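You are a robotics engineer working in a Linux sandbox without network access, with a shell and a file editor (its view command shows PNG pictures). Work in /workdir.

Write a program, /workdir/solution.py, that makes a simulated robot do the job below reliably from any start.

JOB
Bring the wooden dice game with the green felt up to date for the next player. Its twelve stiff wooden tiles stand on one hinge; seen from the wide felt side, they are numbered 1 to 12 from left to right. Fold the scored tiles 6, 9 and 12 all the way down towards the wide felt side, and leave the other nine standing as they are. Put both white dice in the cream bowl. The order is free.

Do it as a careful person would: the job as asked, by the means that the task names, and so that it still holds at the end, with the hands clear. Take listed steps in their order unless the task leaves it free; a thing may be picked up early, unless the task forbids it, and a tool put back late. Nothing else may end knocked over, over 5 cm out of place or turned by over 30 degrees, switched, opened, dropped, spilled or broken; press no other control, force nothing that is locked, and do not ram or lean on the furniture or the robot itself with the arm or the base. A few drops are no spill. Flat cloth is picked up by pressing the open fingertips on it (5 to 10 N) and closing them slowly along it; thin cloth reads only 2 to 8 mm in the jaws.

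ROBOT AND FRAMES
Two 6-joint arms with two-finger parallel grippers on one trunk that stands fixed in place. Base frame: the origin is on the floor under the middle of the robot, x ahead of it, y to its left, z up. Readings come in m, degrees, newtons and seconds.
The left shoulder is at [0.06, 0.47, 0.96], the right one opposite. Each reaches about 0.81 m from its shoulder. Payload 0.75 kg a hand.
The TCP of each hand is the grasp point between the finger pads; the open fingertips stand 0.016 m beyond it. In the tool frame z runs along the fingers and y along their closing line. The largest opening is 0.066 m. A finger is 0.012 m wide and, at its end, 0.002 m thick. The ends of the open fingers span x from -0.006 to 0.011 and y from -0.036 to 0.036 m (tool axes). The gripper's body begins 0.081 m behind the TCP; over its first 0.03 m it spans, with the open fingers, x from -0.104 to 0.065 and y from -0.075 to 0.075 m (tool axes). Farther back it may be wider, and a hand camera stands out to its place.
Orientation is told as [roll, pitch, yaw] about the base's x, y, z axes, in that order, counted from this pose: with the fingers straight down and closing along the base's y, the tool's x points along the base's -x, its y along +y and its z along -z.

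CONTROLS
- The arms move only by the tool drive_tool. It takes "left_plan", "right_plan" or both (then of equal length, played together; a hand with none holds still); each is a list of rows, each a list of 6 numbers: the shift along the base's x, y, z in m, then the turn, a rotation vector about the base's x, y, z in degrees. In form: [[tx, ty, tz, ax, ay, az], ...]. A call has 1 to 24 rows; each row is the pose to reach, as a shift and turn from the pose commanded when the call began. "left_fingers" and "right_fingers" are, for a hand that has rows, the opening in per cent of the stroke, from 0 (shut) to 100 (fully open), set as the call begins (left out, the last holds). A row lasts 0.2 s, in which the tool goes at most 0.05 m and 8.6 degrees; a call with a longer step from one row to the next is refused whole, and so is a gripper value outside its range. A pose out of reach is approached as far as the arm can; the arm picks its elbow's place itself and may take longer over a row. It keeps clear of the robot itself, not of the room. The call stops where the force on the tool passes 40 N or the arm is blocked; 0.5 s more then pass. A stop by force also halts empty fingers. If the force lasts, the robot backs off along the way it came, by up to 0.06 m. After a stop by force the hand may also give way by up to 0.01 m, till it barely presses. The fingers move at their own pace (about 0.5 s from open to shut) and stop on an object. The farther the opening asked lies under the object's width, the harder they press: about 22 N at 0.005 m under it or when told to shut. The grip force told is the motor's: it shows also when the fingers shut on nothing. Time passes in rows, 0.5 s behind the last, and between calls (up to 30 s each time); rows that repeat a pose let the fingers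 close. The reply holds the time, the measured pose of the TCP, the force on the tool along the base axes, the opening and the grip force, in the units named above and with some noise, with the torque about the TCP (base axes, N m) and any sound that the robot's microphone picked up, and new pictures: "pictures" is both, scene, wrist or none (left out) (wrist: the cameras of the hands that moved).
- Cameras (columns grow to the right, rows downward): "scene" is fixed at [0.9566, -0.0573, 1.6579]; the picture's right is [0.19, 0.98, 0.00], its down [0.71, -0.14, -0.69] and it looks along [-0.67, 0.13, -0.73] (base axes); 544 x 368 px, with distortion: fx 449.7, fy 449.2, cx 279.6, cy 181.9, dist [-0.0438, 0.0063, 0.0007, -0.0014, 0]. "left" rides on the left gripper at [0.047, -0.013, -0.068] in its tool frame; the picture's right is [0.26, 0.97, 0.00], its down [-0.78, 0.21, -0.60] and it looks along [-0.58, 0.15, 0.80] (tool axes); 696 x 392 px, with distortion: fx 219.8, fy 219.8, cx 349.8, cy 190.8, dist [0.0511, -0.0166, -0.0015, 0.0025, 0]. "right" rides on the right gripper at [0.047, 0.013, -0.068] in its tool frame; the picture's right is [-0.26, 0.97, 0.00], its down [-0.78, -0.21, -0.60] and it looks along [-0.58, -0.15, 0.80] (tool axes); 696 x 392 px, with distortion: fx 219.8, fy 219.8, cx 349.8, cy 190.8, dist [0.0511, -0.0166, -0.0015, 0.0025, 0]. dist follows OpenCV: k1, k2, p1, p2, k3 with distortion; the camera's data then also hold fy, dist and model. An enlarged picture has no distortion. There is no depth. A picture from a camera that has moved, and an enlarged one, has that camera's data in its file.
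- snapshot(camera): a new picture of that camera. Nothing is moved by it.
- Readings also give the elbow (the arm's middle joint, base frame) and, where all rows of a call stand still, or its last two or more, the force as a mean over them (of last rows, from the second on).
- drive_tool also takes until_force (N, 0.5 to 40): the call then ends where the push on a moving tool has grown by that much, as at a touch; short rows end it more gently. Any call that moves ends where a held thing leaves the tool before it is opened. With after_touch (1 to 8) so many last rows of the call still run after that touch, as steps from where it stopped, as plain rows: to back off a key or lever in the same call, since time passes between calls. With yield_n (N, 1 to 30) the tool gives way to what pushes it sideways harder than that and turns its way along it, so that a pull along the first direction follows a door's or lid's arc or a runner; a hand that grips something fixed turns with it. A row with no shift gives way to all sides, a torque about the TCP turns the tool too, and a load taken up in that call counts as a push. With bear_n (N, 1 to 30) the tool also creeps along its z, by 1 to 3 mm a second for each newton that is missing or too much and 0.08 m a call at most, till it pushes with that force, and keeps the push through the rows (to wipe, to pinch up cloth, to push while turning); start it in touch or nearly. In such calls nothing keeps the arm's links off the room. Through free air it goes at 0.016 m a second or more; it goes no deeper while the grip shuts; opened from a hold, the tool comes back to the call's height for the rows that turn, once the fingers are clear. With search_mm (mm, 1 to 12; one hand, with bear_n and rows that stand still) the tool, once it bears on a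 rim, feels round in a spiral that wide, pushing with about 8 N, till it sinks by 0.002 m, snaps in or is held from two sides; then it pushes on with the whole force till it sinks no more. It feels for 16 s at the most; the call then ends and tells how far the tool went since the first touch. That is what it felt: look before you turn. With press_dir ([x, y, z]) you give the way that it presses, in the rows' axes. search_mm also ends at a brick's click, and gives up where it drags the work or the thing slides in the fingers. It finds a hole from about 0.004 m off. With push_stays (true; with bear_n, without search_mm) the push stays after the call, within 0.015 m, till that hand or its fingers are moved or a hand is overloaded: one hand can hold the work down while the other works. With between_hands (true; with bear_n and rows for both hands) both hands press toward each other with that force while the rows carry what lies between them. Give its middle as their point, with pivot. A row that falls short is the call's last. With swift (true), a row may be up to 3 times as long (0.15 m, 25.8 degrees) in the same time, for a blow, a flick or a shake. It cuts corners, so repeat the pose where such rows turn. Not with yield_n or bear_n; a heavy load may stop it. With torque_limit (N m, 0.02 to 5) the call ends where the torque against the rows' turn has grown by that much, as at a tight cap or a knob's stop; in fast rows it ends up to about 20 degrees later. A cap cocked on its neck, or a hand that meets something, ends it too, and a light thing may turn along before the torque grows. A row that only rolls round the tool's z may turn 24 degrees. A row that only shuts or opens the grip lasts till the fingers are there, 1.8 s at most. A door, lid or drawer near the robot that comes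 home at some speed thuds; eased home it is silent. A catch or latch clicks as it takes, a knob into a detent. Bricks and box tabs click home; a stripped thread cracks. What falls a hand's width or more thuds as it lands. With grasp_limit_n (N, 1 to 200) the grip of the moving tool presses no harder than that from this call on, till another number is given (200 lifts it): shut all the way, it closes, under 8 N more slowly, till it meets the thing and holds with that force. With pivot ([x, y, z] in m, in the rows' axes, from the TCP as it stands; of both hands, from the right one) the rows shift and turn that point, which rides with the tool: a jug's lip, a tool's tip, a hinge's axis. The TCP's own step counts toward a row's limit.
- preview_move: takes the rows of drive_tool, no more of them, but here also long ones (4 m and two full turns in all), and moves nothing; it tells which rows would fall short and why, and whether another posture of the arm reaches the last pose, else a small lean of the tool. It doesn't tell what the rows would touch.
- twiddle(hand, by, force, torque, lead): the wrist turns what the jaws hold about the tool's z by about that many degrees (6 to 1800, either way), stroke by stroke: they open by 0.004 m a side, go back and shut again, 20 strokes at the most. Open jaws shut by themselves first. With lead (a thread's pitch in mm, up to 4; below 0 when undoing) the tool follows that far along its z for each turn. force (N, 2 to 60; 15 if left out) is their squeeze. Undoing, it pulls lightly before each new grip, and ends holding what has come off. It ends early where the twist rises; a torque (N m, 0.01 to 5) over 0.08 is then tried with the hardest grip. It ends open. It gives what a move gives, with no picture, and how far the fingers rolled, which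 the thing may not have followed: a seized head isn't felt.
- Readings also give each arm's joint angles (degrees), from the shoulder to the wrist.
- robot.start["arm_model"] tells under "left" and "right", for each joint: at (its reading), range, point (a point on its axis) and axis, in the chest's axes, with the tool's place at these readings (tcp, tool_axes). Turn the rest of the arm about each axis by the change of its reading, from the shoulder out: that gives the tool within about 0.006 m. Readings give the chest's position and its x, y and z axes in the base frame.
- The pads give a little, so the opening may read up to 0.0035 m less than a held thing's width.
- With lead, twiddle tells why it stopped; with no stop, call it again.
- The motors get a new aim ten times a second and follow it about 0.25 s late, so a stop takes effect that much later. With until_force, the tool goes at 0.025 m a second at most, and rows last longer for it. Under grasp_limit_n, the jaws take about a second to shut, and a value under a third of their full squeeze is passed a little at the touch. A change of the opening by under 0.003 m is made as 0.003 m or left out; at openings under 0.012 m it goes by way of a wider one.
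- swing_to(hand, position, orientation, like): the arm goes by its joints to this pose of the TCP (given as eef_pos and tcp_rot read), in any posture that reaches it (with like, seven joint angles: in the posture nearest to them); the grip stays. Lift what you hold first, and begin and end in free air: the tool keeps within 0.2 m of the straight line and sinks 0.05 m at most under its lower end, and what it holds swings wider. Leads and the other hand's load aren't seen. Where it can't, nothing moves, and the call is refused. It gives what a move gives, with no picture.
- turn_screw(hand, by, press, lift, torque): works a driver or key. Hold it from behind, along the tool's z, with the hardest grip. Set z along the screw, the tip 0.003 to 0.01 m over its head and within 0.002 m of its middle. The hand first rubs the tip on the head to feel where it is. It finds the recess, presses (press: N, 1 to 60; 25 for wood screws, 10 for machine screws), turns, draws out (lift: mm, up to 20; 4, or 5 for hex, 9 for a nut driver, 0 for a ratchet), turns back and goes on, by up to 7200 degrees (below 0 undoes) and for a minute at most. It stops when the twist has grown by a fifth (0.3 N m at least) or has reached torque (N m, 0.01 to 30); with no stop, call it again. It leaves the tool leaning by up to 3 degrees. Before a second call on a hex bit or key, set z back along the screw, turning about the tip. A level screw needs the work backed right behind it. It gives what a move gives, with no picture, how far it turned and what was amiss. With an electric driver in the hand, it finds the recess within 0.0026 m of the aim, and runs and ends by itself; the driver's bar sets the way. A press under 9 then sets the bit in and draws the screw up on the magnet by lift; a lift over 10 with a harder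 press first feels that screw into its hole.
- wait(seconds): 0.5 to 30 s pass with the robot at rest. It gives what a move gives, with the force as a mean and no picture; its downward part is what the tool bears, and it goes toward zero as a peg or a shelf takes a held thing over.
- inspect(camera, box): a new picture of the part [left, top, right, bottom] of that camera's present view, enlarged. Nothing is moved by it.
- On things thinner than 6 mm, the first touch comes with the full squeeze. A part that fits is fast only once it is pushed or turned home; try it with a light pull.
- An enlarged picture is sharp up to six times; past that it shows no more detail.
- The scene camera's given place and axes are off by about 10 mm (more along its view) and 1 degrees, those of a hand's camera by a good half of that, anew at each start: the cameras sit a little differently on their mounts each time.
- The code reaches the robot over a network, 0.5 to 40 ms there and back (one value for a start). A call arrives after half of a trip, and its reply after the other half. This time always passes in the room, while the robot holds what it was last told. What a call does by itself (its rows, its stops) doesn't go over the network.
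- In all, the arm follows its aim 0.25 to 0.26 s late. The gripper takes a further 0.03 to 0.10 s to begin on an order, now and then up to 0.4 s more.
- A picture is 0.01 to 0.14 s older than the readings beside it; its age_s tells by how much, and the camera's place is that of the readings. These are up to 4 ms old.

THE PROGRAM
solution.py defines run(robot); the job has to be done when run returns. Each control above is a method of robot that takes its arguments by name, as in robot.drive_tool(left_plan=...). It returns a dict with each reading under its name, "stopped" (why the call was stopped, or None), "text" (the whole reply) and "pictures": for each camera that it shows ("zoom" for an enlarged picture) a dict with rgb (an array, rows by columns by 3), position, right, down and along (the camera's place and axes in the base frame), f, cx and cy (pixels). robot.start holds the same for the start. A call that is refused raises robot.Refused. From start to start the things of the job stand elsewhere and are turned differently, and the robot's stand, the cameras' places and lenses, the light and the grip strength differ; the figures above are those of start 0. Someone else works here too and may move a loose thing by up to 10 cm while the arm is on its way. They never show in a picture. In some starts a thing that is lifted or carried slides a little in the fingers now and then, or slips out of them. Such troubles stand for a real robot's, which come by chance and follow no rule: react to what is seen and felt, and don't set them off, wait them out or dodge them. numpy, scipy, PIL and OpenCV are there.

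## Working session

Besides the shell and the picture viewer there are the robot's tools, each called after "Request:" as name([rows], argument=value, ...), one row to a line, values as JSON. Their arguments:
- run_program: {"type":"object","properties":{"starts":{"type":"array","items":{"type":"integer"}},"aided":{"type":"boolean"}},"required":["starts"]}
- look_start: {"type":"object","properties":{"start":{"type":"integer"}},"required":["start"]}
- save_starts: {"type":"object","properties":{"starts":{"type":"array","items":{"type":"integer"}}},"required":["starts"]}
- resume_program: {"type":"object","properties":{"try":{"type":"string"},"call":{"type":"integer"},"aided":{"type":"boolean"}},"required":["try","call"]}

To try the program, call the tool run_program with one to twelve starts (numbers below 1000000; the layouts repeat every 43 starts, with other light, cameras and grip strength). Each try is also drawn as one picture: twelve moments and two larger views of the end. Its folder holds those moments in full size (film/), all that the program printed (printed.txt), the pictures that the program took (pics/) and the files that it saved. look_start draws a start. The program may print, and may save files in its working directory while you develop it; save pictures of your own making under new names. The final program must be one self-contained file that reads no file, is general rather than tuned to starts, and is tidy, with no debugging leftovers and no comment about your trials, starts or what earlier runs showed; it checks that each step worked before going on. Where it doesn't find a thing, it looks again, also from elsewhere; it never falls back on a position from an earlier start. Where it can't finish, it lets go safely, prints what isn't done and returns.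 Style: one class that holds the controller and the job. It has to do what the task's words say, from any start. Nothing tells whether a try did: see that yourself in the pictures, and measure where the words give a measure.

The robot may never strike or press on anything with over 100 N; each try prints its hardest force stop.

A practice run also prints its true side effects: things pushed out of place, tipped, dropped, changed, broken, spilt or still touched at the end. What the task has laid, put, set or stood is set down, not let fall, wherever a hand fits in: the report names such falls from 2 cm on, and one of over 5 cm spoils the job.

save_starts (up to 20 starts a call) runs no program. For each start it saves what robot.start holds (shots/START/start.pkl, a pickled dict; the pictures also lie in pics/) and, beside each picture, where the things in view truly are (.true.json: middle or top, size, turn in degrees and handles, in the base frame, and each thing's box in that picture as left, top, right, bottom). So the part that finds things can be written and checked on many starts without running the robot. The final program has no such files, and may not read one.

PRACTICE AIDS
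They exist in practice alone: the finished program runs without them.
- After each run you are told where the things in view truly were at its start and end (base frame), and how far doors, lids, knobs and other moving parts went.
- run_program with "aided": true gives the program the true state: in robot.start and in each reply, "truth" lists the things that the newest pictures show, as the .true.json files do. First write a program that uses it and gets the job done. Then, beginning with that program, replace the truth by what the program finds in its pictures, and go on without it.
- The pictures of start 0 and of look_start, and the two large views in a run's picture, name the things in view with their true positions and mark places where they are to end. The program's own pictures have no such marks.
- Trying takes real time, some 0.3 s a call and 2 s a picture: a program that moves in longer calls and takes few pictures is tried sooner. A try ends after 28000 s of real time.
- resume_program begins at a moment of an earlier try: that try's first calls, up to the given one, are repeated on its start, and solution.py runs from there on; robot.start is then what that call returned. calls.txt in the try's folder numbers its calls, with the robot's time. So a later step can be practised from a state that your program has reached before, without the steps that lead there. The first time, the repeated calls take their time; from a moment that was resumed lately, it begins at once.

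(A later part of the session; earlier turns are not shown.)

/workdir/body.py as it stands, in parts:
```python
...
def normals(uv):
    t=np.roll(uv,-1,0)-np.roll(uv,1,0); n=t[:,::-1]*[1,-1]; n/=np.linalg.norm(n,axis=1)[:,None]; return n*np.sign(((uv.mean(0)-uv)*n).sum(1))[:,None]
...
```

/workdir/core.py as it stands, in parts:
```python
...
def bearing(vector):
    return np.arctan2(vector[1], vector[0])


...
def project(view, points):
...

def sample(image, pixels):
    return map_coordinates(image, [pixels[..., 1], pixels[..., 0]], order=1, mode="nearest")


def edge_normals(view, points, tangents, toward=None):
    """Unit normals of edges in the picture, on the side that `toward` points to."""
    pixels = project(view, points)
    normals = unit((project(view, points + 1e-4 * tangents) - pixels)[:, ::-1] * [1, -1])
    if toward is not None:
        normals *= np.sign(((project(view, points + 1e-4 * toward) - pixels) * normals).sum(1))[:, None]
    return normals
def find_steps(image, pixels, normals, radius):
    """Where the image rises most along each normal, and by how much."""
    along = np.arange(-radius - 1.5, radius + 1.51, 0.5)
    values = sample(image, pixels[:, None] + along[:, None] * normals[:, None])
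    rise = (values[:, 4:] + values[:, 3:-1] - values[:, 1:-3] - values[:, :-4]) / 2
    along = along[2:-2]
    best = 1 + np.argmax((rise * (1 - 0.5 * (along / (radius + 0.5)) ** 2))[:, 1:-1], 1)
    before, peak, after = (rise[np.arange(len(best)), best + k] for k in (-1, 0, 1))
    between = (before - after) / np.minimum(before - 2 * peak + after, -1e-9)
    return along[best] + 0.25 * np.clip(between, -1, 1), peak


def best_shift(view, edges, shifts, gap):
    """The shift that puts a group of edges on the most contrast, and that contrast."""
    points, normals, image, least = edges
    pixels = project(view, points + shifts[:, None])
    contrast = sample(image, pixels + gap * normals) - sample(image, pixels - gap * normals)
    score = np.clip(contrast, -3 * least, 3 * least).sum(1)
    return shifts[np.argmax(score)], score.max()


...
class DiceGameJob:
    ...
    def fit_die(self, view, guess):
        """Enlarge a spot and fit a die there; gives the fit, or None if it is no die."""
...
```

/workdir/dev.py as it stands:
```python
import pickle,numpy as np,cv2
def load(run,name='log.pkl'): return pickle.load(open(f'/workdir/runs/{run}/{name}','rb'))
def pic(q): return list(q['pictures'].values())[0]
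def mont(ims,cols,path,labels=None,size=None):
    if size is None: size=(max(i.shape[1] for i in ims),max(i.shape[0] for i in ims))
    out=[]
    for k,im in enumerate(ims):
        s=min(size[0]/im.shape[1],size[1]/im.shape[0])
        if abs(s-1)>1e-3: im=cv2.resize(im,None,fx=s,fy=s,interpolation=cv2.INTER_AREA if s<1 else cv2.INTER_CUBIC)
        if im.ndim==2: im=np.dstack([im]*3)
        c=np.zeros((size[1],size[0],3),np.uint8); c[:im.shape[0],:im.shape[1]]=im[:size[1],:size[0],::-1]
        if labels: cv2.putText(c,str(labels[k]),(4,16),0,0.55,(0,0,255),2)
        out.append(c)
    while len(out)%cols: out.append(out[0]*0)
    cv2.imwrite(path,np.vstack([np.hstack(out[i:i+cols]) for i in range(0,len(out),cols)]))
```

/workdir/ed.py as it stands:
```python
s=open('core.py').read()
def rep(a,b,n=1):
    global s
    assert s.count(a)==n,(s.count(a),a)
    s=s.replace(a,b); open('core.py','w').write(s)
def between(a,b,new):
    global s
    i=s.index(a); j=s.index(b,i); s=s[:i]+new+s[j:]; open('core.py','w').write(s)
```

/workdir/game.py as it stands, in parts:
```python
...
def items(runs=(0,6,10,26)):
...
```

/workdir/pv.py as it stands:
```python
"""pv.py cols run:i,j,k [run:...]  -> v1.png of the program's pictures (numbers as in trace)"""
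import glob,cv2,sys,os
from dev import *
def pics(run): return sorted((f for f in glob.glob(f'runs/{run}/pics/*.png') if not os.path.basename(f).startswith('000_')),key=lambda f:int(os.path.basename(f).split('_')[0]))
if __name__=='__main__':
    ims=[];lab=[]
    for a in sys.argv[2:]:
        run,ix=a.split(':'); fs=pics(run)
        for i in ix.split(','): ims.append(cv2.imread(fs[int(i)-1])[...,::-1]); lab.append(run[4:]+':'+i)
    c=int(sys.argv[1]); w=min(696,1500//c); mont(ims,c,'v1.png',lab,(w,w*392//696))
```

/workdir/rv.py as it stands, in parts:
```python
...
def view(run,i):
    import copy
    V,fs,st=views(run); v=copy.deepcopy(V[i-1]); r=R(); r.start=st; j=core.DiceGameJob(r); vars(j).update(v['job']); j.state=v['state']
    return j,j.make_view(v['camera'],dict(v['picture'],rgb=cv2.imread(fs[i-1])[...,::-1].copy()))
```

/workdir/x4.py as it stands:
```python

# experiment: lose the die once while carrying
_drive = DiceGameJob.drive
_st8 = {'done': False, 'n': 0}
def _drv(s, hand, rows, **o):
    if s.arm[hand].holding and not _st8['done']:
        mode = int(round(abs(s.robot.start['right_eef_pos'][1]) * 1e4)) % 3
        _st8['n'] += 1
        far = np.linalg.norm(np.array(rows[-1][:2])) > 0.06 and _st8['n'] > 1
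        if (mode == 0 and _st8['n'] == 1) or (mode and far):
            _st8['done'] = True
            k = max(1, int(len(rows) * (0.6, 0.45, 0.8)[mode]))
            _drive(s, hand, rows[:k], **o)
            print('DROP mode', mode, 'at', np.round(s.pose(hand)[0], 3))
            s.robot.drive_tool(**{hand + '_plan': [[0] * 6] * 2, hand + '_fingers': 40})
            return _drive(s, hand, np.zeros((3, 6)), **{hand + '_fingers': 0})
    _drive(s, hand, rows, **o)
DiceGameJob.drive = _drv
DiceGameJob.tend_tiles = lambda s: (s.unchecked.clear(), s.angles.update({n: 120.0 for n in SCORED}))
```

Request:
run_program(starts=[43,46,49,54,62])

```text
start 43: the program ran to its end; ended at 151 s after 137 calls; force stops 0; side effects: none; picture: runs/020_start43/film.png
truly, at the start (base frame, m): number twelve tile middle [0.439, -0.09, 0.967], turned to -0.0 degrees (shut 0.0, open 120.0); number nine tile middle [0.439, -0.168, 0.967], turned to -0.0 degrees (shut 0.0, open 120.0); number six tile middle [0.439, -0.246, 0.967], turned to -0.0 degrees (shut 0.0, open 120.0); dice middle [0.392, 0.062, 0.928], turned -105.0 degrees; bowl middle [0.547, 0.049, 0.951], turned -76.0 degrees; dice middle [0.38, 0.165, 0.928], turned -136.0 degrees; number eight tile middle [0.439, -0.194, 0.967], turned to -0.0 degrees (shut 0.0, open 120.0); number seven tile middle [0.439, -0.22, 0.967], turned to -0.0 degrees (shut 0.0, open 120.0); number ten tile middle [0.439, -0.142, 0.967], turned to -0.0 degrees (shut 0.0, open 120.0); number eleven tile middle [0.439, -0.116, 0.967], turned to -0.0 degrees (shut 0.0, open 120.0); number five tile middle [0.439, -0.272, 0.967], turned to -0.0 degrees (shut 0.0, open 120.0); number four tile middle [0.439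, -0.298, 0.967], turned to -0.0 degrees (shut 0.0, open 120.0); number three tile middle [0.439, -0.324, 0.967], turned to -0.0 degrees (shut 0.0, open 120.0); number two tile middle [0.439, -0.35, 0.967], turned to -0.0 degrees (shut 0.0, open 120.0); number one tile middle [0.439, -0.376, 0.967], turned to -0.0 degrees (shut 0.0, open 120.0); dice game middle [0.516, -0.233, 0.937], turned 90.0 degrees
truly, at the end (base frame, m): number twelve tile middle [0.439, -0.09, 0.967], turned to -0.0 degrees (shut 0.0, open 120.0); number nine tile middle [0.439, -0.168, 0.967], turned to -0.0 degrees (shut 0.0, open 120.0); number six tile middle [0.439, -0.246, 0.967], turned to -0.0 degrees (shut 0.0, open 120.0); dice middle [0.559, 0.045, 0.935], turned -44.0 degrees; bowl middle [0.547, 0.049, 0.951], turned -76.0 degrees; dice middle [0.536, 0.06, 0.935], turned -132.0 degrees; number one tile middle [0.439, -0.376, 0.967], turned to -0.0 degrees (shut 0.0, open 120.0); number two tile middle [0.439, -0.35, 0.967], turned to -0.0 degrees (shut 0.0, open 120.0); number three tile middle [0.439, -0.324, 0.967], turned to -0.0 degrees (shut 0.0, open 120.0); number four tile middle [0.439, -0.298, 0.967], turned to -0.0 degrees (shut 0.0, open 120.0); number five tile middle [0.439, -0.272, 0.967], turned to -0.0 degrees (shut 0.0, open 120.0); number seven tile middle [0.439, -0.22, 0.967], turned to -0.0 degrees (shut 0.0, open 120.0); number eight tile middle [0.439, -0.194, 0.967], turned to -0.0 degrees (shut 0.0, open 120.0); dice game middle [0.516, -0.233, 0.937], turned 90.0 degrees; number ten tile middle [0.439, -0.142, 0.967], turned to -0.0 degrees (shut 0.0, open 120.0); number eleven tile middle [0.439, -0.116, 0.967], turned to -0.0 degrees (shut 0.0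, open 120.0)
truly, parts that move: number twelve tile turns from 0 (shut) to 120 (open) degrees: -0 at the start, -0 to -0 on the way, -0 at the end; number nine tile turns from 0 (shut) to 120 (open) degrees: -0 at the start, -0 to -0 on the way, -0 at the end; number six tile turns from 0 (shut) to 120 (open) degrees: -0 at the start, -0 to -0 on the way, -0 at the end; number eight tile turns from 0 (shut) to 120 (open) degrees: -0 at the start, -0 to -0 on the way, -0 at the end; number seven tile turns from 0 (shut) to 120 (open) degrees: -0 at the start, -0 to -0 on the way, -0 at the end; number ten tile turns from 0 (shut) to 120 (open) degrees: -0 at the start, -0 to -0 on the way, -0 at the end; number eleven tile turns from 0 (shut) to 120 (open) degrees: -0 at the start, -0 to -0 on the way, -0 at the end; number five tile turns from 0 (shut) to 120 (open) degrees: -0 at the start, -0 to -0 on the way, -0 at the end
DROP mode 0 at [0.391 0.062 0.982]
Trouble: the die slipped out of the fingers
Done.

start 46: the program ran to its end; ended at 162 s after 151 calls; force stops 0; side effects: none; picture: runs/020_start46/film.png
truly, at the start (base frame, m): number twelve tile middle [0.473, -0.278, 0.967], turned to -0.0 degrees (shut 0.0, open 120.0); number nine tile middle [0.473, -0.356, 0.967], turned to -0.0 degrees (shut 0.0, open 120.0); number six tile middle [0.473, -0.434, 0.967], turned to -0.0 degrees (shut 0.0, open 120.0); dice middle [0.375, -0.097, 0.928], turned 59.0 degrees; bowl middle [0.532, -0.032, 0.951], turned 28.0 degrees; dice middle [0.396, 0.021, 0.928], turned -22.0 degrees; number ten tile middle [0.473, -0.33, 0.967], turned to -0.0 degrees (shut 0.0, open 120.0); number eleven tile middle [0.473, -0.304, 0.967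], turned to -0.0 degrees (shut 0.0, open 120.0); number eight tile middle [0.473, -0.382, 0.967], turned to -0.0 degrees (shut 0.0, open 120.0); number seven tile middle [0.473, -0.408, 0.967], turned to -0.0 degrees (shut 0.0, open 120.0); number five tile middle [0.473, -0.46, 0.967], turned to -0.0 degrees (shut 0.0, open 120.0); number four tile middle [0.473, -0.486, 0.967], turned to -0.0 degrees (shut 0.0, open 120.0); number three tile middle [0.473, -0.512, 0.967], turned to -0.0 degrees (shut 0.0, open 120.0); number two tile middle [0.473, -0.538, 0.967], turned to -0.0 degrees (shut 0.0, open 120.0); number one tile middle [0.473, -0.564, 0.967], turned to -0.0 degrees (shut 0.0, open 120.0); dice game middle [0.55, -0.421, 0.937], turned 90.0 degrees
truly, at the end (base frame, m): number twelve tile middle [0.473, -0.278, 0.967], turned to -0.0 degrees (shut 0.0, open 120.0); number nine tile middle [0.473, -0.356, 0.967], turned to -0.0 degrees (shut 0.0, open 120.0); number six tile middle [0.473, -0.434, 0.967], turned to -0.0 degrees (shut 0.0, open 120.0); dice middle [0.519, -0.043, 0.935], turned -173.0 degrees; bowl middle [0.533, -0.034, 0.951], turned 25.0 degrees; dice middle [0.547, -0.032, 0.935], turned -75.0 degrees; number five tile middle [0.473, -0.46, 0.967], turned to -0.0 degrees (shut 0.0, open 120.0); number four tile middle [0.473, -0.486, 0.967], turned to -0.0 degrees (shut 0.0, open 120.0); number three tile middle [0.473, -0.512, 0.967], turned to -0.0 degrees (shut 0.0, open 120.0); number seven tile middle [0.473, -0.408, 0.967], turned to -0.0 degrees (shut 0.0, open 120.0); number two tile middle [0.473, -0.538, 0.967], turned to -0.0 degrees (shut 0.0, open 120.0); number eight tile middle [0.473, -0.382, 0.967], turned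 to -0.0 degrees (shut 0.0, open 120.0); number one tile middle [0.473, -0.564, 0.967], turned to -0.0 degrees (shut 0.0, open 120.0); number ten tile middle [0.473, -0.33, 0.967], turned to -0.0 degrees (shut 0.0, open 120.0); number eleven tile middle [0.473, -0.304, 0.967], turned to -0.0 degrees (shut 0.0, open 120.0); dice game middle [0.55, -0.421, 0.937], turned 90.0 degrees
truly, parts that move: number twelve tile turns from 0 (shut) to 120 (open) degrees: -0 at the start, -0 to -0 on the way, -0 at the end; number nine tile turns from 0 (shut) to 120 (open) degrees: -0 at the start, -0 to -0 on the way, -0 at the end; number six tile turns from 0 (shut) to 120 (open) degrees: -0 at the start, -0 to -0 on the way, -0 at the end; number ten tile turns from 0 (shut) to 120 (open) degrees: -0 at the start, -0 to -0 on the way, -0 at the end; number eleven tile turns from 0 (shut) to 120 (open) degrees: -0 at the start, -0 to -0 on the way, -0 at the end; number eight tile turns from 0 (shut) to 120 (open) degrees: -0 at the start, -0 to -0 on the way, -0 at the end; number seven tile turns from 0 (shut) to 120 (open) degrees: -0 at the start, -0 to -0 on the way, -0 at the end; number five tile turns from 0 (shut) to 120 (open) degrees: -0 at the start, -0 to -0 on the way, -0 at the end
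DROP mode 2 at [ 0.473 -0.075  1.032]
Trouble: the die slipped out of the fingers
Done.

start 49: the program ran to its end; ended at 295 s after 276 calls; force stops 0; side effects: die was dropped, not set down; dice was let fall 11 cm into its place; picture: runs/020_start49/film.png
truly, at the start (base frame, m): number twelve tile middle [0.53, -0.09, 0.967], turned to -0.0 degrees (shut 0.0, open 120.0); number nine tile middle [0.53, -0.168, 0.967], turned to -0.0 degrees (shut 0.0, open 120.0); number six tile middle [0.53, -0.246, 0.967], turned to -0.0 degrees (shut 0.0, open 120.0); dice middle [0.47, 0.088, 0.928], turned 118.0 degrees; bowl middle [0.61, 0.13, 0.951], turned 4.0 degrees; dice middle [0.498, 0.212, 0.928], turned -58.0 degrees; number ten tile middle [0.53, -0.142, 0.967], turned to -0.0 degrees (shut 0.0, open 120.0); number eleven tile middle [0.53, -0.116, 0.967], turned to -0.0 degrees (shut 0.0, open 120.0); number eight tile middle [0.53, -0.194, 0.967], turned to -0.0 degrees (shut 0.0, open 120.0); number seven tile middle [0.53, -0.22, 0.967], turned to -0.0 degrees (shut 0.0, open 120.0); number five tile middle [0.53, -0.272, 0.967], turned to -0.0 degrees (shut 0.0, open 120.0); number four tile middle [0.53, -0.298, 0.967], turned to -0.0 degrees (shut 0.0, open 120.0); number three tile middle [0.53, -0.324, 0.967], turned to -0.0 degrees (shut 0.0, open 120.0); number two tile middle [0.53, -0.35, 0.967], turned to -0.0 degrees (shut 0.0, open 120.0); number one tile middle [0.53, -0.376, 0.967], turned to -0.0 degrees (shut 0.0, open 120.0); dice game middle [0.607, -0.233, 0.937], turned 90.0 degrees
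truly, at the end (base frame, m): number twelve tile middle [0.53, -0.09, 0.967], turned to -0.0 degrees (shut 0.0, open 120.0); number nine tile middle [0.53, -0.168, 0.967], turned to -0.0 degrees (shut 0.0, open 120.0); number six tile middle [0.53, -0.246, 0.967], turned to -0.0 degrees (shut 0.0, open 120.0); dice middle [0.553, 0.04, 0.928], turned -56.0 degrees; bowl middle [0.61, 0.13, 0.951], turned 4.0 degrees; dice middle [0.625, 0.129, 0.935], turned -32.0 degrees; number one tile middle [0.53, -0.376, 0.967], turned to -0.0 degrees (shut 0.0, open 120.0); number two tile middle [0.53, -0.35, 0.967], turned to -0.0 degrees (shut 0.0, open 120.0); number three tile middle [0.53, -0.324, 0.967], turned to -0.0 degrees (shut 0.0, open 120.0); number four tile middle [0.53, -0.298, 0.967], turned to -0.0 degrees (shut 0.0, open 120.0); number five tile middle [0.53, -0.272, 0.967], turned to -0.0 degrees (shut 0.0, open 120.0); number seven tile middle [0.53, -0.22, 0.967], turned to -0.0 degrees (shut 0.0, open 120.0); number eight tile middle [0.53, -0.194, 0.967], turned to -0.0 degrees (shut 0.0, open 120.0); number ten tile middle [0.53, -0.142, 0.967], turned to -0.0 degrees (shut 0.0, open 120.0)
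truly, parts that move: number twelve tile turns from 0 (shut) to 120 (open) degrees: -0 at the start, -0 to -0 on the way, -0 at the end; number nine tile turns from 0 (shut) to 120 (open) degrees: -0 at the start, -0 to -0 on the way, -0 at the end; number six tile turns from 0 (shut) to 120 (open) degrees: -0 at the start, -0 to -0 on the way, -0 at the end; number ten tile turns from 0 (shut) to 120 (open) degrees: -0 at the start, -0 to -0 on the way, -0 at the end; number eleven tile turns from 0 (shut) to 120 (open) degrees: -0 at the start, -0 to -0 on the way, -0 at the end; number eight tile turns from 0 (shut) to 120 (open) degrees: -0 at the start, -0 to -0 on the way, -0 at the end; number seven tile turns from 0 (shut) to 120 (open) degrees: -0 at the start, -0 to -0 on the way, -0 at the end; number five tile turns from 0 (shut) to 120 (open) degrees: -0 at the start, -0 to -0 on the way, -0 at the end
DROP mode 1 at [0.502 0.126 1.037]
Trouble: the die slipped out of the fingers
Trouble: the die is not where it was seen
Trouble: the die is not where it was seen
Trouble: the die is not where it was seen
Trouble: the die is not where it was seen
Trouble: the die is not where it was seen
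Trouble: the die is not where it was seen
Trouble: the die is not where it was seen
Trouble: the die is not where it was seen
Trouble: the right hand cannot get at the die
Trouble: the die is not where it was seen
Not done: only 1 of the dice are seen in the bowl

start 54: the program ran to its end; ended at 137 s after 140 calls; force stops 0; side effects: none; picture: runs/020_start54/film.png
truly, at the start (base frame, m): number twelve tile middle [0.523, -0.08, 0.967], turned to -0.0 degrees (shut 0.0, open 120.0); number nine tile middle [0.523, -0.158, 0.967], turned to -0.0 degrees (shut 0.0, open 120.0); number six tile middle [0.523, -0.236, 0.967], turned to -0.0 degrees (shut 0.0, open 120.0); dice middle [0.513, 0.066, 0.928], turned -27.0 degrees; bowl middle [0.62, 0.192, 0.951], turned 113.0 degrees; dice middle [0.467, 0.05, 0.928], turned 147.0 degrees; number ten tile middle [0.523, -0.132, 0.967], turned to -0.0 degrees (shut 0.0, open 120.0); number eleven tile middle [0.523, -0.106, 0.967], turned to -0.0 degrees (shut 0.0, open 120.0); number eight tile middle [0.523, -0.184, 0.967], turned to -0.0 degrees (shut 0.0, open 120.0); number seven tile middle [0.523, -0.21, 0.967], turned to -0.0 degrees (shut 0.0, open 120.0); number five tile middle [0.523, -0.262, 0.967], turned to -0.0 degrees (shut 0.0, open 120.0); number four tile middle [0.523, -0.288, 0.967], turned to -0.0 degrees (shut 0.0, open 120.0); number three tile middle [0.523, -0.314, 0.967], turned to -0.0 degrees (shut 0.0, open 120.0); number two tile middle [0.523, -0.34, 0.967], turned to -0.0 degrees (shut 0.0, open 120.0); number one tile middle [0.523, -0.366, 0.967], turned to -0.0 degrees (shut 0.0, open 120.0); dice game middle [0.6, -0.223, 0.937], turned 90.0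 degrees
truly, at the end (base frame, m): number twelve tile middle [0.523, -0.08, 0.967], turned to -0.0 degrees (shut 0.0, open 120.0); number nine tile middle [0.523, -0.158, 0.967], turned to -0.0 degrees (shut 0.0, open 120.0); number six tile middle [0.523, -0.236, 0.967], turned to -0.0 degrees (shut 0.0, open 120.0); dice middle [0.623, 0.185, 0.935], turned -31.0 degrees; bowl middle [0.62, 0.192, 0.951], turned 113.0 degrees; dice middle [0.599, 0.199, 0.935], turned 127.0 degrees; number one tile middle [0.523, -0.366, 0.967], turned to -0.0 degrees (shut 0.0, open 120.0); number two tile middle [0.523, -0.34, 0.967], turned to -0.0 degrees (shut 0.0, open 120.0); number three tile middle [0.523, -0.314, 0.967], turned to -0.0 degrees (shut 0.0, open 120.0); number four tile middle [0.523, -0.288, 0.967], turned to -0.0 degrees (shut 0.0, open 120.0); number five tile middle [0.523, -0.262, 0.967], turned to -0.0 degrees (shut 0.0, open 120.0); number seven tile middle [0.523, -0.21, 0.967], turned to -0.0 degrees (shut 0.0, open 120.0); number eight tile middle [0.523, -0.184, 0.967], turned to -0.0 degrees (shut 0.0, open 120.0)
truly, parts that move: number twelve tile turns from 0 (shut) to 120 (open) degrees: -0 at the start, -0 to -0 on the way, -0 at the end; number nine tile turns from 0 (shut) to 120 (open) degrees: -0 at the start, -0 to -0 on the way, -0 at the end; number six tile turns from 0 (shut) to 120 (open) degrees: -0 at the start, -0 to -0 on the way, -0 at the end; number ten tile turns from 0 (shut) to 120 (open) degrees: -0 at the start, -0 to -0 on the way, -0 at the end; number eleven tile turns from 0 (shut) to 120 (open) degrees: -0 at the start, -0 to -0 on the way, -0 at the end; number eight tile turns from 0 (shut) to 120 (open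) degrees: -0 at the start, -0 to -0 on the way, -0 at the end; number seven tile turns from 0 (shut) to 120 (open) degrees: -0 at the start, -0 to -0 on the way, -0 at the end; number five tile turns from 0 (shut) to 120 (open) degrees: -0 at the start, -0 to -0 on the way, -0 at the end
DROP mode 0 at [0.454 0.047 0.985]
Trouble: the die slipped out of the fingers
Trouble: the die is not where it was seen
Done.

start 62: the program ran to its end; ended at 271 s after 285 calls; force stops 0; side effects: die was dropped, not set down; dice was let fall 10 cm into its place; picture: runs/020_start62/film.png
truly, at the start (base frame, m): number twelve tile middle [0.351, -0.14, 0.967], turned to -0.0 degrees (shut 0.0, open 120.0); number nine tile middle [0.351, -0.218, 0.967], turned to -0.0 degrees (shut 0.0, open 120.0); number six tile middle [0.351, -0.296, 0.967], turned to -0.0 degrees (shut 0.0, open 120.0); dice middle [0.291, -0.17, 0.928], turned -153.0 degrees; bowl middle [0.448, 0.067, 0.951], turned 40.0 degrees; dice middle [0.295, 0.131, 0.928], turned 155.0 degrees; number eight tile middle [0.351, -0.244, 0.967], turned to -0.0 degrees (shut 0.0, open 120.0); number seven tile middle [0.351, -0.27, 0.967], turned to -0.0 degrees (shut 0.0, open 120.0); number ten tile middle [0.351, -0.192, 0.967], turned to -0.0 degrees (shut 0.0, open 120.0); number eleven tile middle [0.351, -0.166, 0.967], turned to -0.0 degrees (shut 0.0, open 120.0); number five tile middle [0.351, -0.322, 0.967], turned to -0.0 degrees (shut 0.0, open 120.0); number four tile middle [0.351, -0.348, 0.967], turned to -0.0 degrees (shut 0.0, open 120.0); number three tile middle [0.351, -0.374, 0.967], turned to -0.0 degrees (shut 0.0, open 120.0); number two tile middle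 [0.351, -0.4, 0.967], turned to -0.0 degrees (shut 0.0, open 120.0); number one tile middle [0.351, -0.426, 0.967], turned to -0.0 degrees (shut 0.0, open 120.0); dice game middle [0.428, -0.283, 0.937], turned 90.0 degrees
truly, at the end (base frame, m): number twelve tile middle [0.351, -0.14, 0.967], turned to -0.0 degrees (shut 0.0, open 120.0); number nine tile middle [0.351, -0.218, 0.967], turned to -0.0 degrees (shut 0.0, open 120.0); number six tile middle [0.351, -0.296, 0.967], turned to -0.0 degrees (shut 0.0, open 120.0); dice middle [0.462, -0.008, 0.928], turned 52.0 degrees; bowl middle [0.449, 0.068, 0.951], turned 41.0 degrees; dice middle [0.447, 0.074, 0.935], turned 126.0 degrees; number one tile middle [0.351, -0.426, 0.967], turned to -0.0 degrees (shut 0.0, open 120.0); number two tile middle [0.351, -0.4, 0.967], turned to -0.0 degrees (shut 0.0, open 120.0); number three tile middle [0.351, -0.374, 0.967], turned to -0.0 degrees (shut 0.0, open 120.0); number four tile middle [0.351, -0.348, 0.967], turned to -0.0 degrees (shut 0.0, open 120.0); number five tile middle [0.351, -0.322, 0.967], turned to -0.0 degrees (shut 0.0, open 120.0); number seven tile middle [0.351, -0.27, 0.967], turned to -0.0 degrees (shut 0.0, open 120.0); number eight tile middle [0.351, -0.244, 0.967], turned to -0.0 degrees (shut 0.0, open 120.0); dice game middle [0.428, -0.283, 0.937], turned 90.0 degrees; number ten tile middle [0.351, -0.192, 0.967], turned to -0.0 degrees (shut 0.0, open 120.0); number eleven tile middle [0.351, -0.166, 0.967], turned to -0.0 degrees (shut 0.0, open 120.0)
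truly, parts that move: number twelve tile turns from 0 (shut) to 120 (open) degrees: -0 at the start, -0 to -0 on the way, -0 at the end; number nine tile turns from 0 (shut) to 120 (open) degrees: -0 at the start, -0 to -0 on the way, -0 at the end; number six tile turns from 0 (shut) to 120 (open) degrees: -0 at the start, -0 to -0 on the way, -0 at the end; number eight tile turns from 0 (shut) to 120 (open) degrees: -0 at the start, -0 to -0 on the way, -0 at the end; number seven tile turns from 0 (shut) to 120 (open) degrees: -0 at the start, -0 to -0 on the way, -0 at the end; number ten tile turns from 0 (shut) to 120 (open) degrees: -0 at the start, -0 to -0 on the way, -0 at the end; number eleven tile turns from 0 (shut) to 120 (open) degrees: -0 at the start, -0 to -0 on the way, -0 at the end; number five tile turns from 0 (shut) to 120 (open) degrees: -0 at the start, -0 to -0 on the way, -0 at the end
DROP mode 1 at [ 0.344 -0.086  1.032]
Trouble: the die slipped out of the fingers
Trouble: the die is not where it was seen
Trouble: the die is not where it was seen
Trouble: the die is not where it was seen
Trouble: the die is not where it was seen
Trouble: the die is not where it was seen
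Trouble: the die is not where it was seen
Trouble: the die is not where it was seen
Trouble: the die is not where it was seen
Trouble: the die is not where it was seen
Trouble: the die is not where it was seen
Not done: only 1 of the dice are seen in the bowl
```

```bash
cd /workdir; for r in 49 62; do grep -v "die_ou\|game_o\|steer\|rim_ou\|grip\|park" runs/020_start$r/trace.txt | awk '/slipped/{p=1} p' | cut -c1-150 | grep -v " move " | awk '/count_in_bowl 1/{q=1} q' | head -38; echo; done
```

```text
93/32 count_in_bowl 1 -> 1
93/32 cheapest plan(left cost 4.3 gap 6.4 tilt 27 head -32 end [0.619, 0.1333, 0.9375])
93/32 cheapest plan(right cost 461.6 gap -6.4 tilt 51 head 48 end [0.5836, 0.1041, 0.9526])
93/32 >> find_dice [0.6095, 0.1325, 0.9185]
98/34 fit_die scene [0.636, 0.006, 0.928] False
99/35 fit_die scene [0.636, -0.016, 0.928] False
100/36 fit_die scene [0.502, -0.418, 0.928] False
101/37 fit_die scene [0.444, -0.506, 0.928] False
102/38 fit_die scene [0.752, -0.174, 0.928] False
103/39 fit_die scene [0.446, -0.062, 0.928] False
108/41 fit_die left [0.562, 0.042, 0.928] True
108/41 cheapest plan(left cost 24.1 gap 2.5 tilt 40 head -10 end [0.5573, 0.0452, 0.9279])
108/41 cheapest plan(right cost 28.5 gap 10.0 tilt 40 head 45 end [0.5565, 0.0477, 0.9279])
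108/41 >> pick left fit([0.5544, 0.0457, 0.9314] yaw 35 skew [-0.3, -0.5, 0.0] n 72 sh 1.00)
108/41 cheapest plan(left cost 24.1 gap 2.5 tilt 40 head -10 end [0.5573, 0.0452, 0.9279])
113/43 fit_die left [0.568, 0.03, 0.928] True
113/43 cheapest plan(left cost 19.7 gap 3.8 tilt 36 head -11 end [0.558, 0.0387, 0.9283])
120/45 fit_die left [0.5554, 0.0392, 0.9319] True
124/47 fit_die left [0.5545, 0.039, 0.9297] False
124/47 !! pick RuntimeError('the die is not where it was seen')
125/47 cheapest plan(left cost 3.8 gap 6.4 tilt 27 head -32 end [0.619, 0.1333, 0.9375])
125/47 cheapest plan(right cost 461.6 gap -6.4 tilt 51 head 48 end [0.5836, 0.1041, 0.9526])
125/47 cheapest plan(left cost 22.7 gap 3.8 tilt 36 head -11 end [0.558, 0.0387, 0.9283])
125/47 cheapest plan(right cost 16.2 gap 10.6 tilt 40 head 44 end [0.5575, 0.0412, 0.9285])
125/47 >> pick left fit([0.5554, 0.0392, 0.9319] yaw 34 skew [-0.8, -1.1, -0.0] n 69 sh 0.96)
125/47 cheapest plan(left cost 22.7 gap 3.8 tilt 36 head -11 end [0.558, 0.0387, 0.9283])
130/49 fit_die left [0.562, 0.042, 0.928] True
130/49 cheapest plan(left cost 23.3 gap 3.2 tilt 32 head -11 end [0.5567, 0.0398, 0.9269])
137/51 fit_die left [0.5544, 0.0402, 0.9308] True
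141/53 fit_die left [0.5547, 0.0393, 0.9295] False
141/53 !! pick RuntimeError('the die is not where it was seen')
142/53 cheapest plan(left cost 3.8 gap 6.4 tilt 27 head -32 end [0.619, 0.1333, 0.9375])
142/53 cheapest plan(right cost 461.6 gap -6.4 tilt 51 head 48 end [0.5836, 0.1041, 0.9526])
142/53 cheapest plan(left cost 26.3 gap 3.2 tilt 32 head -11 end [0.5567, 0.0398, 0.9269])
142/53 cheapest plan(right cost 15.5 gap 9.4 tilt 40 head 44 end [0.5565, 0.0422, 0.9273])
142/53 >> pick left fit([0.5544, 0.0402, 0.9308] yaw 34 skew [-0.0, -0.3, 0.0] n 61 sh 0.85)
142/53 cheapest plan(left cost 26.3 gap 3.2 tilt 32 head -11 end [0.5567, 0.0398, 0.9269])
147/55 fit_die left [0.558, 0.042, 0.928] True

79/30 count_in_bowl 1 -> 1
79/30 cheapest plan(left cost 0.7 gap 11.1 tilt 12 head -46 end [0.4415, 0.0779, 0.9353])
79/30 cheapest plan(right cost 5.6 gap 6.7 tilt 33 head 55 end [0.4525, 0.0813, 0.9429])
79/30 >> find_dice [0.4464, 0.0728, 0.9197]
83/32 fit_die scene [0.598, -0.398, 0.9311] False
84/33 fit_die scene [0.384, -0.584, 0.9311] False
85/34 fit_die scene [0.586, -0.062, 0.9311] False
86/35 fit_die scene [0.702, -0.24, 0.9311] False
87/36 fit_die scene [0.302, -0.478, 0.9311] False
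88/37 fit_die scene [0.624, -0.346, 0.9311] False
93/39 fit_die left [0.488, 0.06, 0.9311] False
94/40 fit_die left [0.504, -0.008, 0.9311] False
95/41 fit_die left [0.408, 0.052, 0.9311] False
96/42 fit_die left [0.424, -0.006, 0.9311] False
97/43 fit_die left [0.412, -0.128, 0.9311] False
98/44 fit_die left [0.524, -0.128, 0.9311] False
102/46 fit_die left [0.376, 0.366, 0.9311] False
103/47 fit_die left [0.378, 0.164, 0.9311] False
104/48 fit_die left [0.376, 0.112, 0.9311] False
105/49 fit_die left [0.34, 0.196, 0.9311] False
106/50 fit_die left [0.34, 0.11, 0.9311] False
107/51 fit_die left [0.378, 0.208, 0.9311] False
115/53 fit_die right [0.458, -0.012, 0.9311] True
115/53 cheapest plan(left cost 89.1 gap -5.4 tilt 36 head -37 end [0.4591, -0.0119, 0.9293])
115/53 cheapest plan(right cost 7.9 gap 7.3 tilt 36 head 63 end [0.4582, -0.008, 0.9293])
115/53 >> pick right fit([0.457, -0.0103, 0.9329] yaw 53 skew [0.0, 0.4, -0.0] n 71 sh 0.99)
115/53 cheapest plan(right cost 7.9 gap 7.3 tilt 36 head 63 end [0.4582, -0.008, 0.9293])
120/55 fit_die right [0.46, -0.01, 0.9311] True
120/55 cheapest plan(right cost 7.1 gap 6.8 tilt 32 head 63 end [0.46, -0.0106, 0.9265])
126/57 fit_die right [0.4589, -0.0127, 0.9303] True
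130/59 fit_die right [0.4606, -0.0114, 0.929] False
130/59 !! pick RuntimeError('the die is not where it was seen')
131/59 cheapest plan(left cost 0.7 gap 11.1 tilt 12 head -46 end [0.4415, 0.0779, 0.9353])
131/59 cheapest plan(right cost 5.6 gap 6.7 tilt 33 head 55 end [0.4525, 0.0813, 0.9429])
131/59 cheapest plan(left cost 86.3 gap -5.2 tilt 20 head -37 end [0.4601, -0.0136, 0.9261])
131/59 cheapest plan(right cost 10.1 gap 6.8 tilt 32 head 63 end [0.46, -0.0106, 0.9265])
131/59 >> pick right fit([0.4589, -0.0127, 0.9303] yaw 53 skew [0.6, 0.8, -0.0] n 69 sh 0.96)
131/59 cheapest plan(right cost 10.1 gap 6.8 tilt 32 head 63 end [0.46, -0.0106, 0.9265])
```

```bash
cd /workdir && ./py pv.py 4 020_start49:33,42,45,47 020_start62:31,38,40,54,56,57,58,59; grep "124/47\|120/45" runs/020_start49/trace.txt | cut -c1-140; grep "130/59\|94/40" runs/020_start62/trace.txt | cut -c1-140
```

```text
120/45     die_ou fit([0.5545, 0.039, 0.9297] yaw 32 skew [-1.0, 0.3, 0.0] n 40 sh 0.56)
120/45 fit_die left [0.5554, 0.0392, 0.9319] True
124/47     die_ou fit([0.5523, 0.0373, 0.9302] yaw 72 skew [0.3, -0.0, -0.0] n 17 sh 0.24)
124/47 fit_die left [0.5545, 0.039, 0.9297] False
124/47 !! pick RuntimeError('the die is not where it was seen')
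94/40     die_ou fit([0.504, -0.0059, 0.9311] yaw 31 skew [0.1, -0.2, -0.0] n 14 sh 0.20)
94/40 fit_die left [0.504, -0.008, 0.9311] False
130/59     die_ou fit([0.4741, -0.0206, 0.9292] yaw 51 skew [0.0, -0.0, 0.0] n 12 sh 0.21)
130/59 fit_die right [0.4606, -0.0114, 0.929] False
130/59 !! pick RuntimeError('the die is not where it was seen')
```

View /workdir/v1.png

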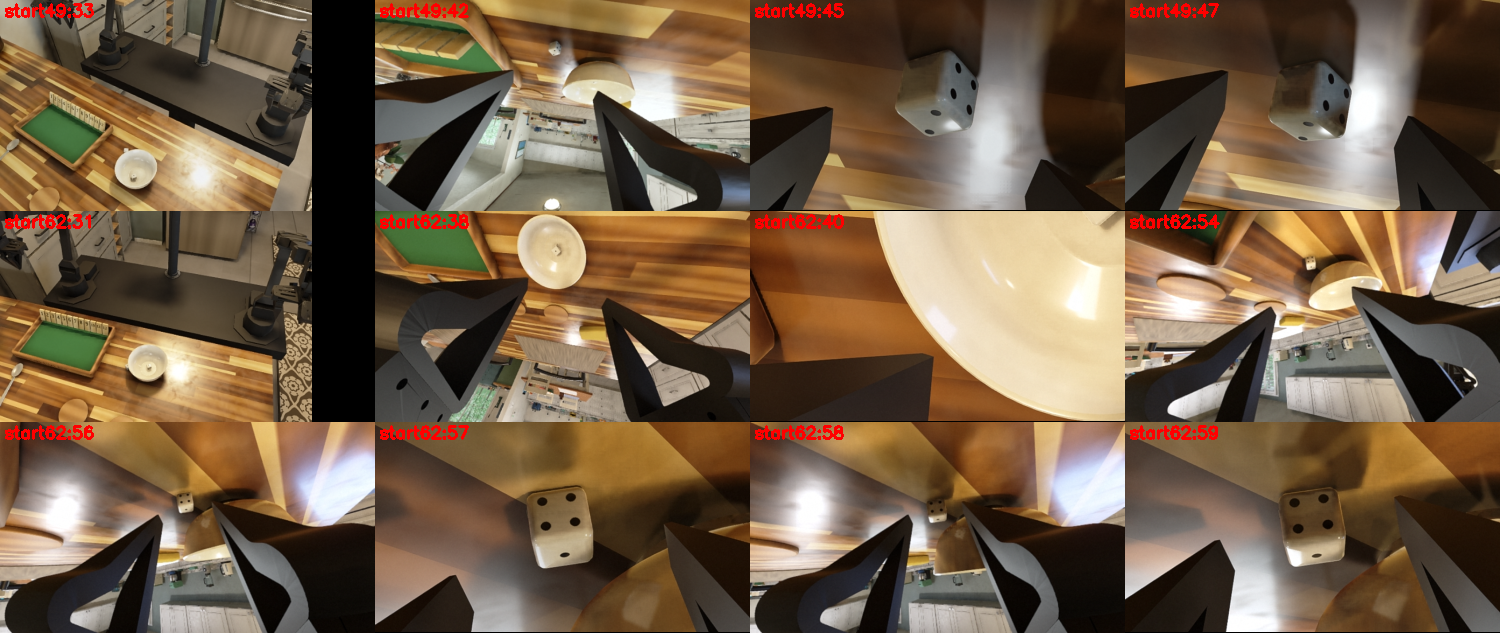

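```bash
cd /workdir && cat > /tmp/e.py <<'EOF'
from ed import *
rep('''def sample(image, pixels):
    return map_coordinates(image, [pixels[..., 1], pixels[..., 0]], order=1, mode="nearest")
''','''def sample(image, pixels):
    return map_coordinates(image, [pixels[..., 1], pixels[..., 0]], order=1, mode="nearest")


def rise_across(image, pixels, reach):
    """How much an image rises across points, along vectors; for a stack of images, how much it changes at all."""
    if image.ndim == 3:
        return np.linalg.norm([rise_across(layer, pixels, reach) for layer in image], axis=0)
    return sample(image, pixels + reach) - sample(image, pixels - reach)
''')
between('''    along = np.arange(-radius - 1.5''','''    best = 1 + np.argmax''','''    along = np.arange(-radius - 0.5, radius + 0.51, 0.5)
    spots = pixels[:, None] + along[:, None] * normals[:, None]
    rise = (rise_across(image, spots, normals[:, None]) + rise_across(image, spots, 0.5 * normals[:, None])) / 2
''')
rep('''    pixels = project(view, points + shifts[:, None])
    contrast = sample(image, pixels + gap * normals) - sample(image, pixels - gap * normals)
''','''    contrast = rise_across(image, project(view, points + shifts[:, None]), gap * normals)
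''')
EOF
./py /tmp/e.py
cat > ds2.py <<'EOF'
"""compare die edge measures over logged zooms"""
import sys,glob,re,pickle,numpy as np,cv2,rv
from core import *
import core
from multiprocessing import Pool
DO=core.die_outline
def variants(v):
    rgb=cv2.GaussianBlur(v.rgb.astype(np.float32),(0,0),0.7); L=np.moveaxis(np.log(rgb+20),-1,0)
    return {'A':(v.white,0.03),'B':(np.array([v.white,0.3*v.light]),0.035),'C':(np.array([v.white,0.6*v.light]),0.04),'D':(np.array([v.white]),0.03),'E':(L,0.1)}
def one(d):
    run=d.split('/')[1]; out=[]
    for l in open(d+'/trace.txt'):
        m=re.match(r'\d+/(\d+) fit_die (\w+) (\[.*\]) (\w+)',l)
        if not m: continue
        i=int(m[1]); guess=np.array(eval(m[3]))
        try: j,v=rv.view(run,i)
        except Exception as e: continue
        if v.dist.any() or v.camera!=m[2] or np.linalg.norm(project(v,guess)-np.array(v.rgb.shape[1::-1])/2)>150: continue
        j.zoom=lambda view,*a:view; R={}
        for name,(im,least) in variants(v).items():
            got={}
            fe,dsf=core.fit_edges,core.dark_spots
            def f(*a,**k): got['fit']=fe(*a,**k); return got['fit']
            def g(*a,**k): got['pips']=dsf(*a,**k); return got['pips']
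            core.fit_edges,core.dark_spots=f,g
            core.die_outline=lambda *a:[DO(*a)[0][:2]+(im,least)]
            j.fit_die(v,guess)
            core.fit_edges,core.dark_spots=fe,dsf
            if 'fit' in got: R[name]=(got['fit'].share,len(got['pips']),got['fit'].origin,np.degrees(bearing(got['fit'].rot[:,0])),got['fit'].skew)
        if R: out.append((run,i,v.camera,R))
    return out
if __name__=='__main__':
    O=sum(Pool(2).map(one,sorted(d for p in sys.argv[1:] for d in glob.glob(f'runs/{p}_*')),1),[])
    pickle.dump(O,open('ds2.pkl','wb'))
EOF
cat > ds3.py <<'EOF'
import pickle,numpy as np
O=pickle.load(open('ds2.pkl','rb')); nm=lambda o:'%s.%s:%d'%(o[0][1:3],o[0][9:],o[1])
for cam in (('scene',),('left','right')):
    S=[o for o in O if o[2] in cam]; good=[o for o in S if o[3]['A'][0]>=.5]; rest=[o for o in S if o[3]['A'][0]<.5]
    print(cam,len(good),len(rest))
    for k in O[0][3]:
        e=np.array([np.linalg.norm(o[3][k][2]-o[3]['A'][2]) for o in good])*1000; sh=np.array([o[3][k][0] for o in good])
        print('  ',k,'share min %.2f p5 %.2f'%(sh.min(),np.percentile(sh,5)),'diff med %.2f p95 %.1f'%(np.median(e),np.percentile(e,95)),'bad',[nm(o)+'=%.2f/%.0f'%(o[3][k][0],x) for o,x in zip(good,e) if x>2][:6])
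        print('       rest',' '.join('%s=%.2f/%d'%(nm(o),*o[3][k][:2]) for o in sorted(rest,key=lambda o:-o[3][k][0])[:26 if len(cam)>1 else 6]))
EOF
time ./py ds2.py 017 018 020; ./py ds3.py
```

```text
('scene',) 48 34
   A share min 0.60 p5 0.64 diff med 0.00 p95 0.0 bad []
       rest 18.19:36=0.49/2 20.49:35=0.40/0 20.62:32=0.40/1 20.62:34=0.40/0 20.62:35=0.40/0 18.19:39=0.39/0
   B share min 0.62 p5 0.69 diff med 0.06 p95 0.2 bad []
       rest 20.46:34=0.49/4 18.19:36=0.44/3 20.62:35=0.43/0 20.62:36=0.43/1 18.22:23=0.40/1 20.49:37=0.40/0
   C share min 0.67 p5 0.71 diff med 0.13 p95 0.8 bad []
       rest 20.46:34=0.47/4 20.62:35=0.47/0 20.62:36=0.46/1 20.49:36=0.43/2 20.49:35=0.40/1 20.49:37=0.40/0
   D share min 0.60 p5 0.68 diff med 0.00 p95 0.2 bad []
       rest 20.49:35=0.42/1 20.49:37=0.42/0 18.22:23=0.40/1 20.62:32=0.40/1 20.62:34=0.40/0 20.62:35=0.40/0
   E share min 0.69 p5 0.71 diff med 0.13 p95 0.8 bad []
       rest 20.62:36=0.50/2 20.62:35=0.49/0 18.19:36=0.44/3 20.49:36=0.43/2 20.49:35=0.40/1 20.62:34=0.40/0
('left', 'right') 217 122
   A share min 0.56 p5 0.76 diff med 0.00 p95 0.0 bad []
       rest 20.49:69=0.46/7 20.49:93=0.46/7 20.62:39=0.38/0 20.62:46=0.33/0 20.62:101=0.33/8 17.13:43=0.32/0 20.54:35=0.32/0 20.62:65=0.31/0 18.15:11=0.31/0 18.26:14=0.31/5 20.49:65=0.31/2 20.43:23=0.29/0 20.49:59=0.28/6 17.13:31=0.28/0 20.62:107=0.27/0 20.62:77=0.26/0 20.49:53=0.26/6 17.13:44=0.24/0 17.13:54=0.24/9 20.62:41=0.24/0 20.49:81=0.23/6 18.19:20=0.23/0 20.62:71=0.22/0 20.62:95=0.22/0 17.13:12=0.22/0 17.13:34=0.22/1
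   B share min 0.72 p5 0.86 diff med 0.12 p95 0.5 bad ['18.28:29=0.85/7', '20.49:61=0.96/5', '20.49:67=0.94/5', '20.49:89=0.99/5']
       rest 20.62:59=0.88/7 20.62:101=0.88/6 20.62:107=0.88/7 20.62:89=0.86/5 20.62:95=0.86/7 20.49:47=0.85/7 20.62:71=0.85/7 20.62:77=0.85/7 20.62:83=0.85/8 20.49:65=0.83/1 20.49:87=0.83/7 20.62:65=0.83/8 20.62:113=0.83/7 20.49:81=0.82/7 20.49:93=0.82/7 20.49:75=0.81/8 20.49:69=0.79/7 20.49:59=0.76/10 20.49:53=0.75/8 20.62:40=0.42/0 17.13:31=0.40/0 18.7:21=0.39/0 17.13:45=0.38/0 20.62:39=0.38/0 20.54:33=0.35/0 20.54:35=0.33/0
   C share min 0.81 p5 0.89 diff med 0.25 p95 0.9 bad ['18.28:29=0.90/7', '20.46:40=1.00/3', '20.49:61=0.97/5', '20.49:67=0.93/5', '20.49:89=0.97/5']
       rest 20.62:83=0.93/8 20.62:101=0.93/6 20.49:65=0.92/1 20.62:89=0.92/5 20.49:81=0.90/7 20.62:59=0.90/7 20.62:95=0.90/7 20.49:47=0.88/7 20.49:75=0.88/8 20.62:71=0.88/7 20.62:77=0.88/7 20.49:87=0.86/7 20.49:93=0.86/7 20.62:65=0.86/8 20.62:113=0.86/7 20.49:53=0.85/8 20.49:69=0.85/7 20.49:59=0.83/10 20.62:107=0.83/7 18.7:21=0.43/0 17.13:31=0.40/0 17.13:45=0.39/0 20.62:40=0.39/0 20.62:47=0.39/0 20.62:39=0.38/0 20.49:23=0.36/0
   D share min 0.57 p5 0.83 diff med 0.00 p95 0.8 bad ['18.28:29=0.81/7', '20.49:67=0.65/3']
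       rest 20.62:101=0.86/5 20.62:89=0.85/5 20.62:77=0.81/5 20.49:75=0.79/8 20.62:71=0.78/7 20.62:65=0.76/8 20.49:81=0.75/7 20.49:65=0.74/2 20.62:95=0.74/5 20.49:53=0.72/8 20.49:59=0.72/11 20.49:87=0.71/8 20.62:83=0.71/6 20.49:47=0.67/8 20.49:93=0.64/7 20.49:69=0.56/7 17.13:31=0.40/0 20.62:39=0.38/0 20.46:11=0.35/0 20.62:46=0.33/0 20.62:113=0.33/3 17.13:43=0.32/0 20.54:35=0.32/0 18.15:11=0.31/0 20.43:23=0.29/0 17.9:11=0.28/0
   E share min 0.79 p5 0.89 diff med 0.24 p95 1.2 bad ['18.19:48=0.96/2', '18.28:29=0.79/7', '20.46:40=1.00/4', '20.49:61=0.99/5', '20.49:67=0.89/5', '20.49:89=0.97/5']
       rest 20.49:47=0.90/7 20.62:89=0.90/5 20.49:65=0.89/2 20.49:81=0.89/7 20.62:77=0.89/7 20.62:113=0.89/7 20.62:65=0.88/8 20.62:107=0.88/7 20.49:53=0.86/8 20.49:75=0.86/8 20.49:87=0.86/7 20.62:59=0.86/6 20.62:101=0.86/6 20.49:59=0.85/10 20.49:93=0.85/7 20.62:83=0.85/8 20.62:95=0.83/6 20.62:71=0.81/6 20.49:69=0.79/7 20.49:23=0.49/0 18.7:21=0.44/0 17.13:45=0.39/0 20.62:47=0.39/0 17.13:31=0.38/0 20.54:33=0.38/0 20.62:43=0.38/0
real	2m28.343s
user	4m22.352s
sys	0m1.248s
```

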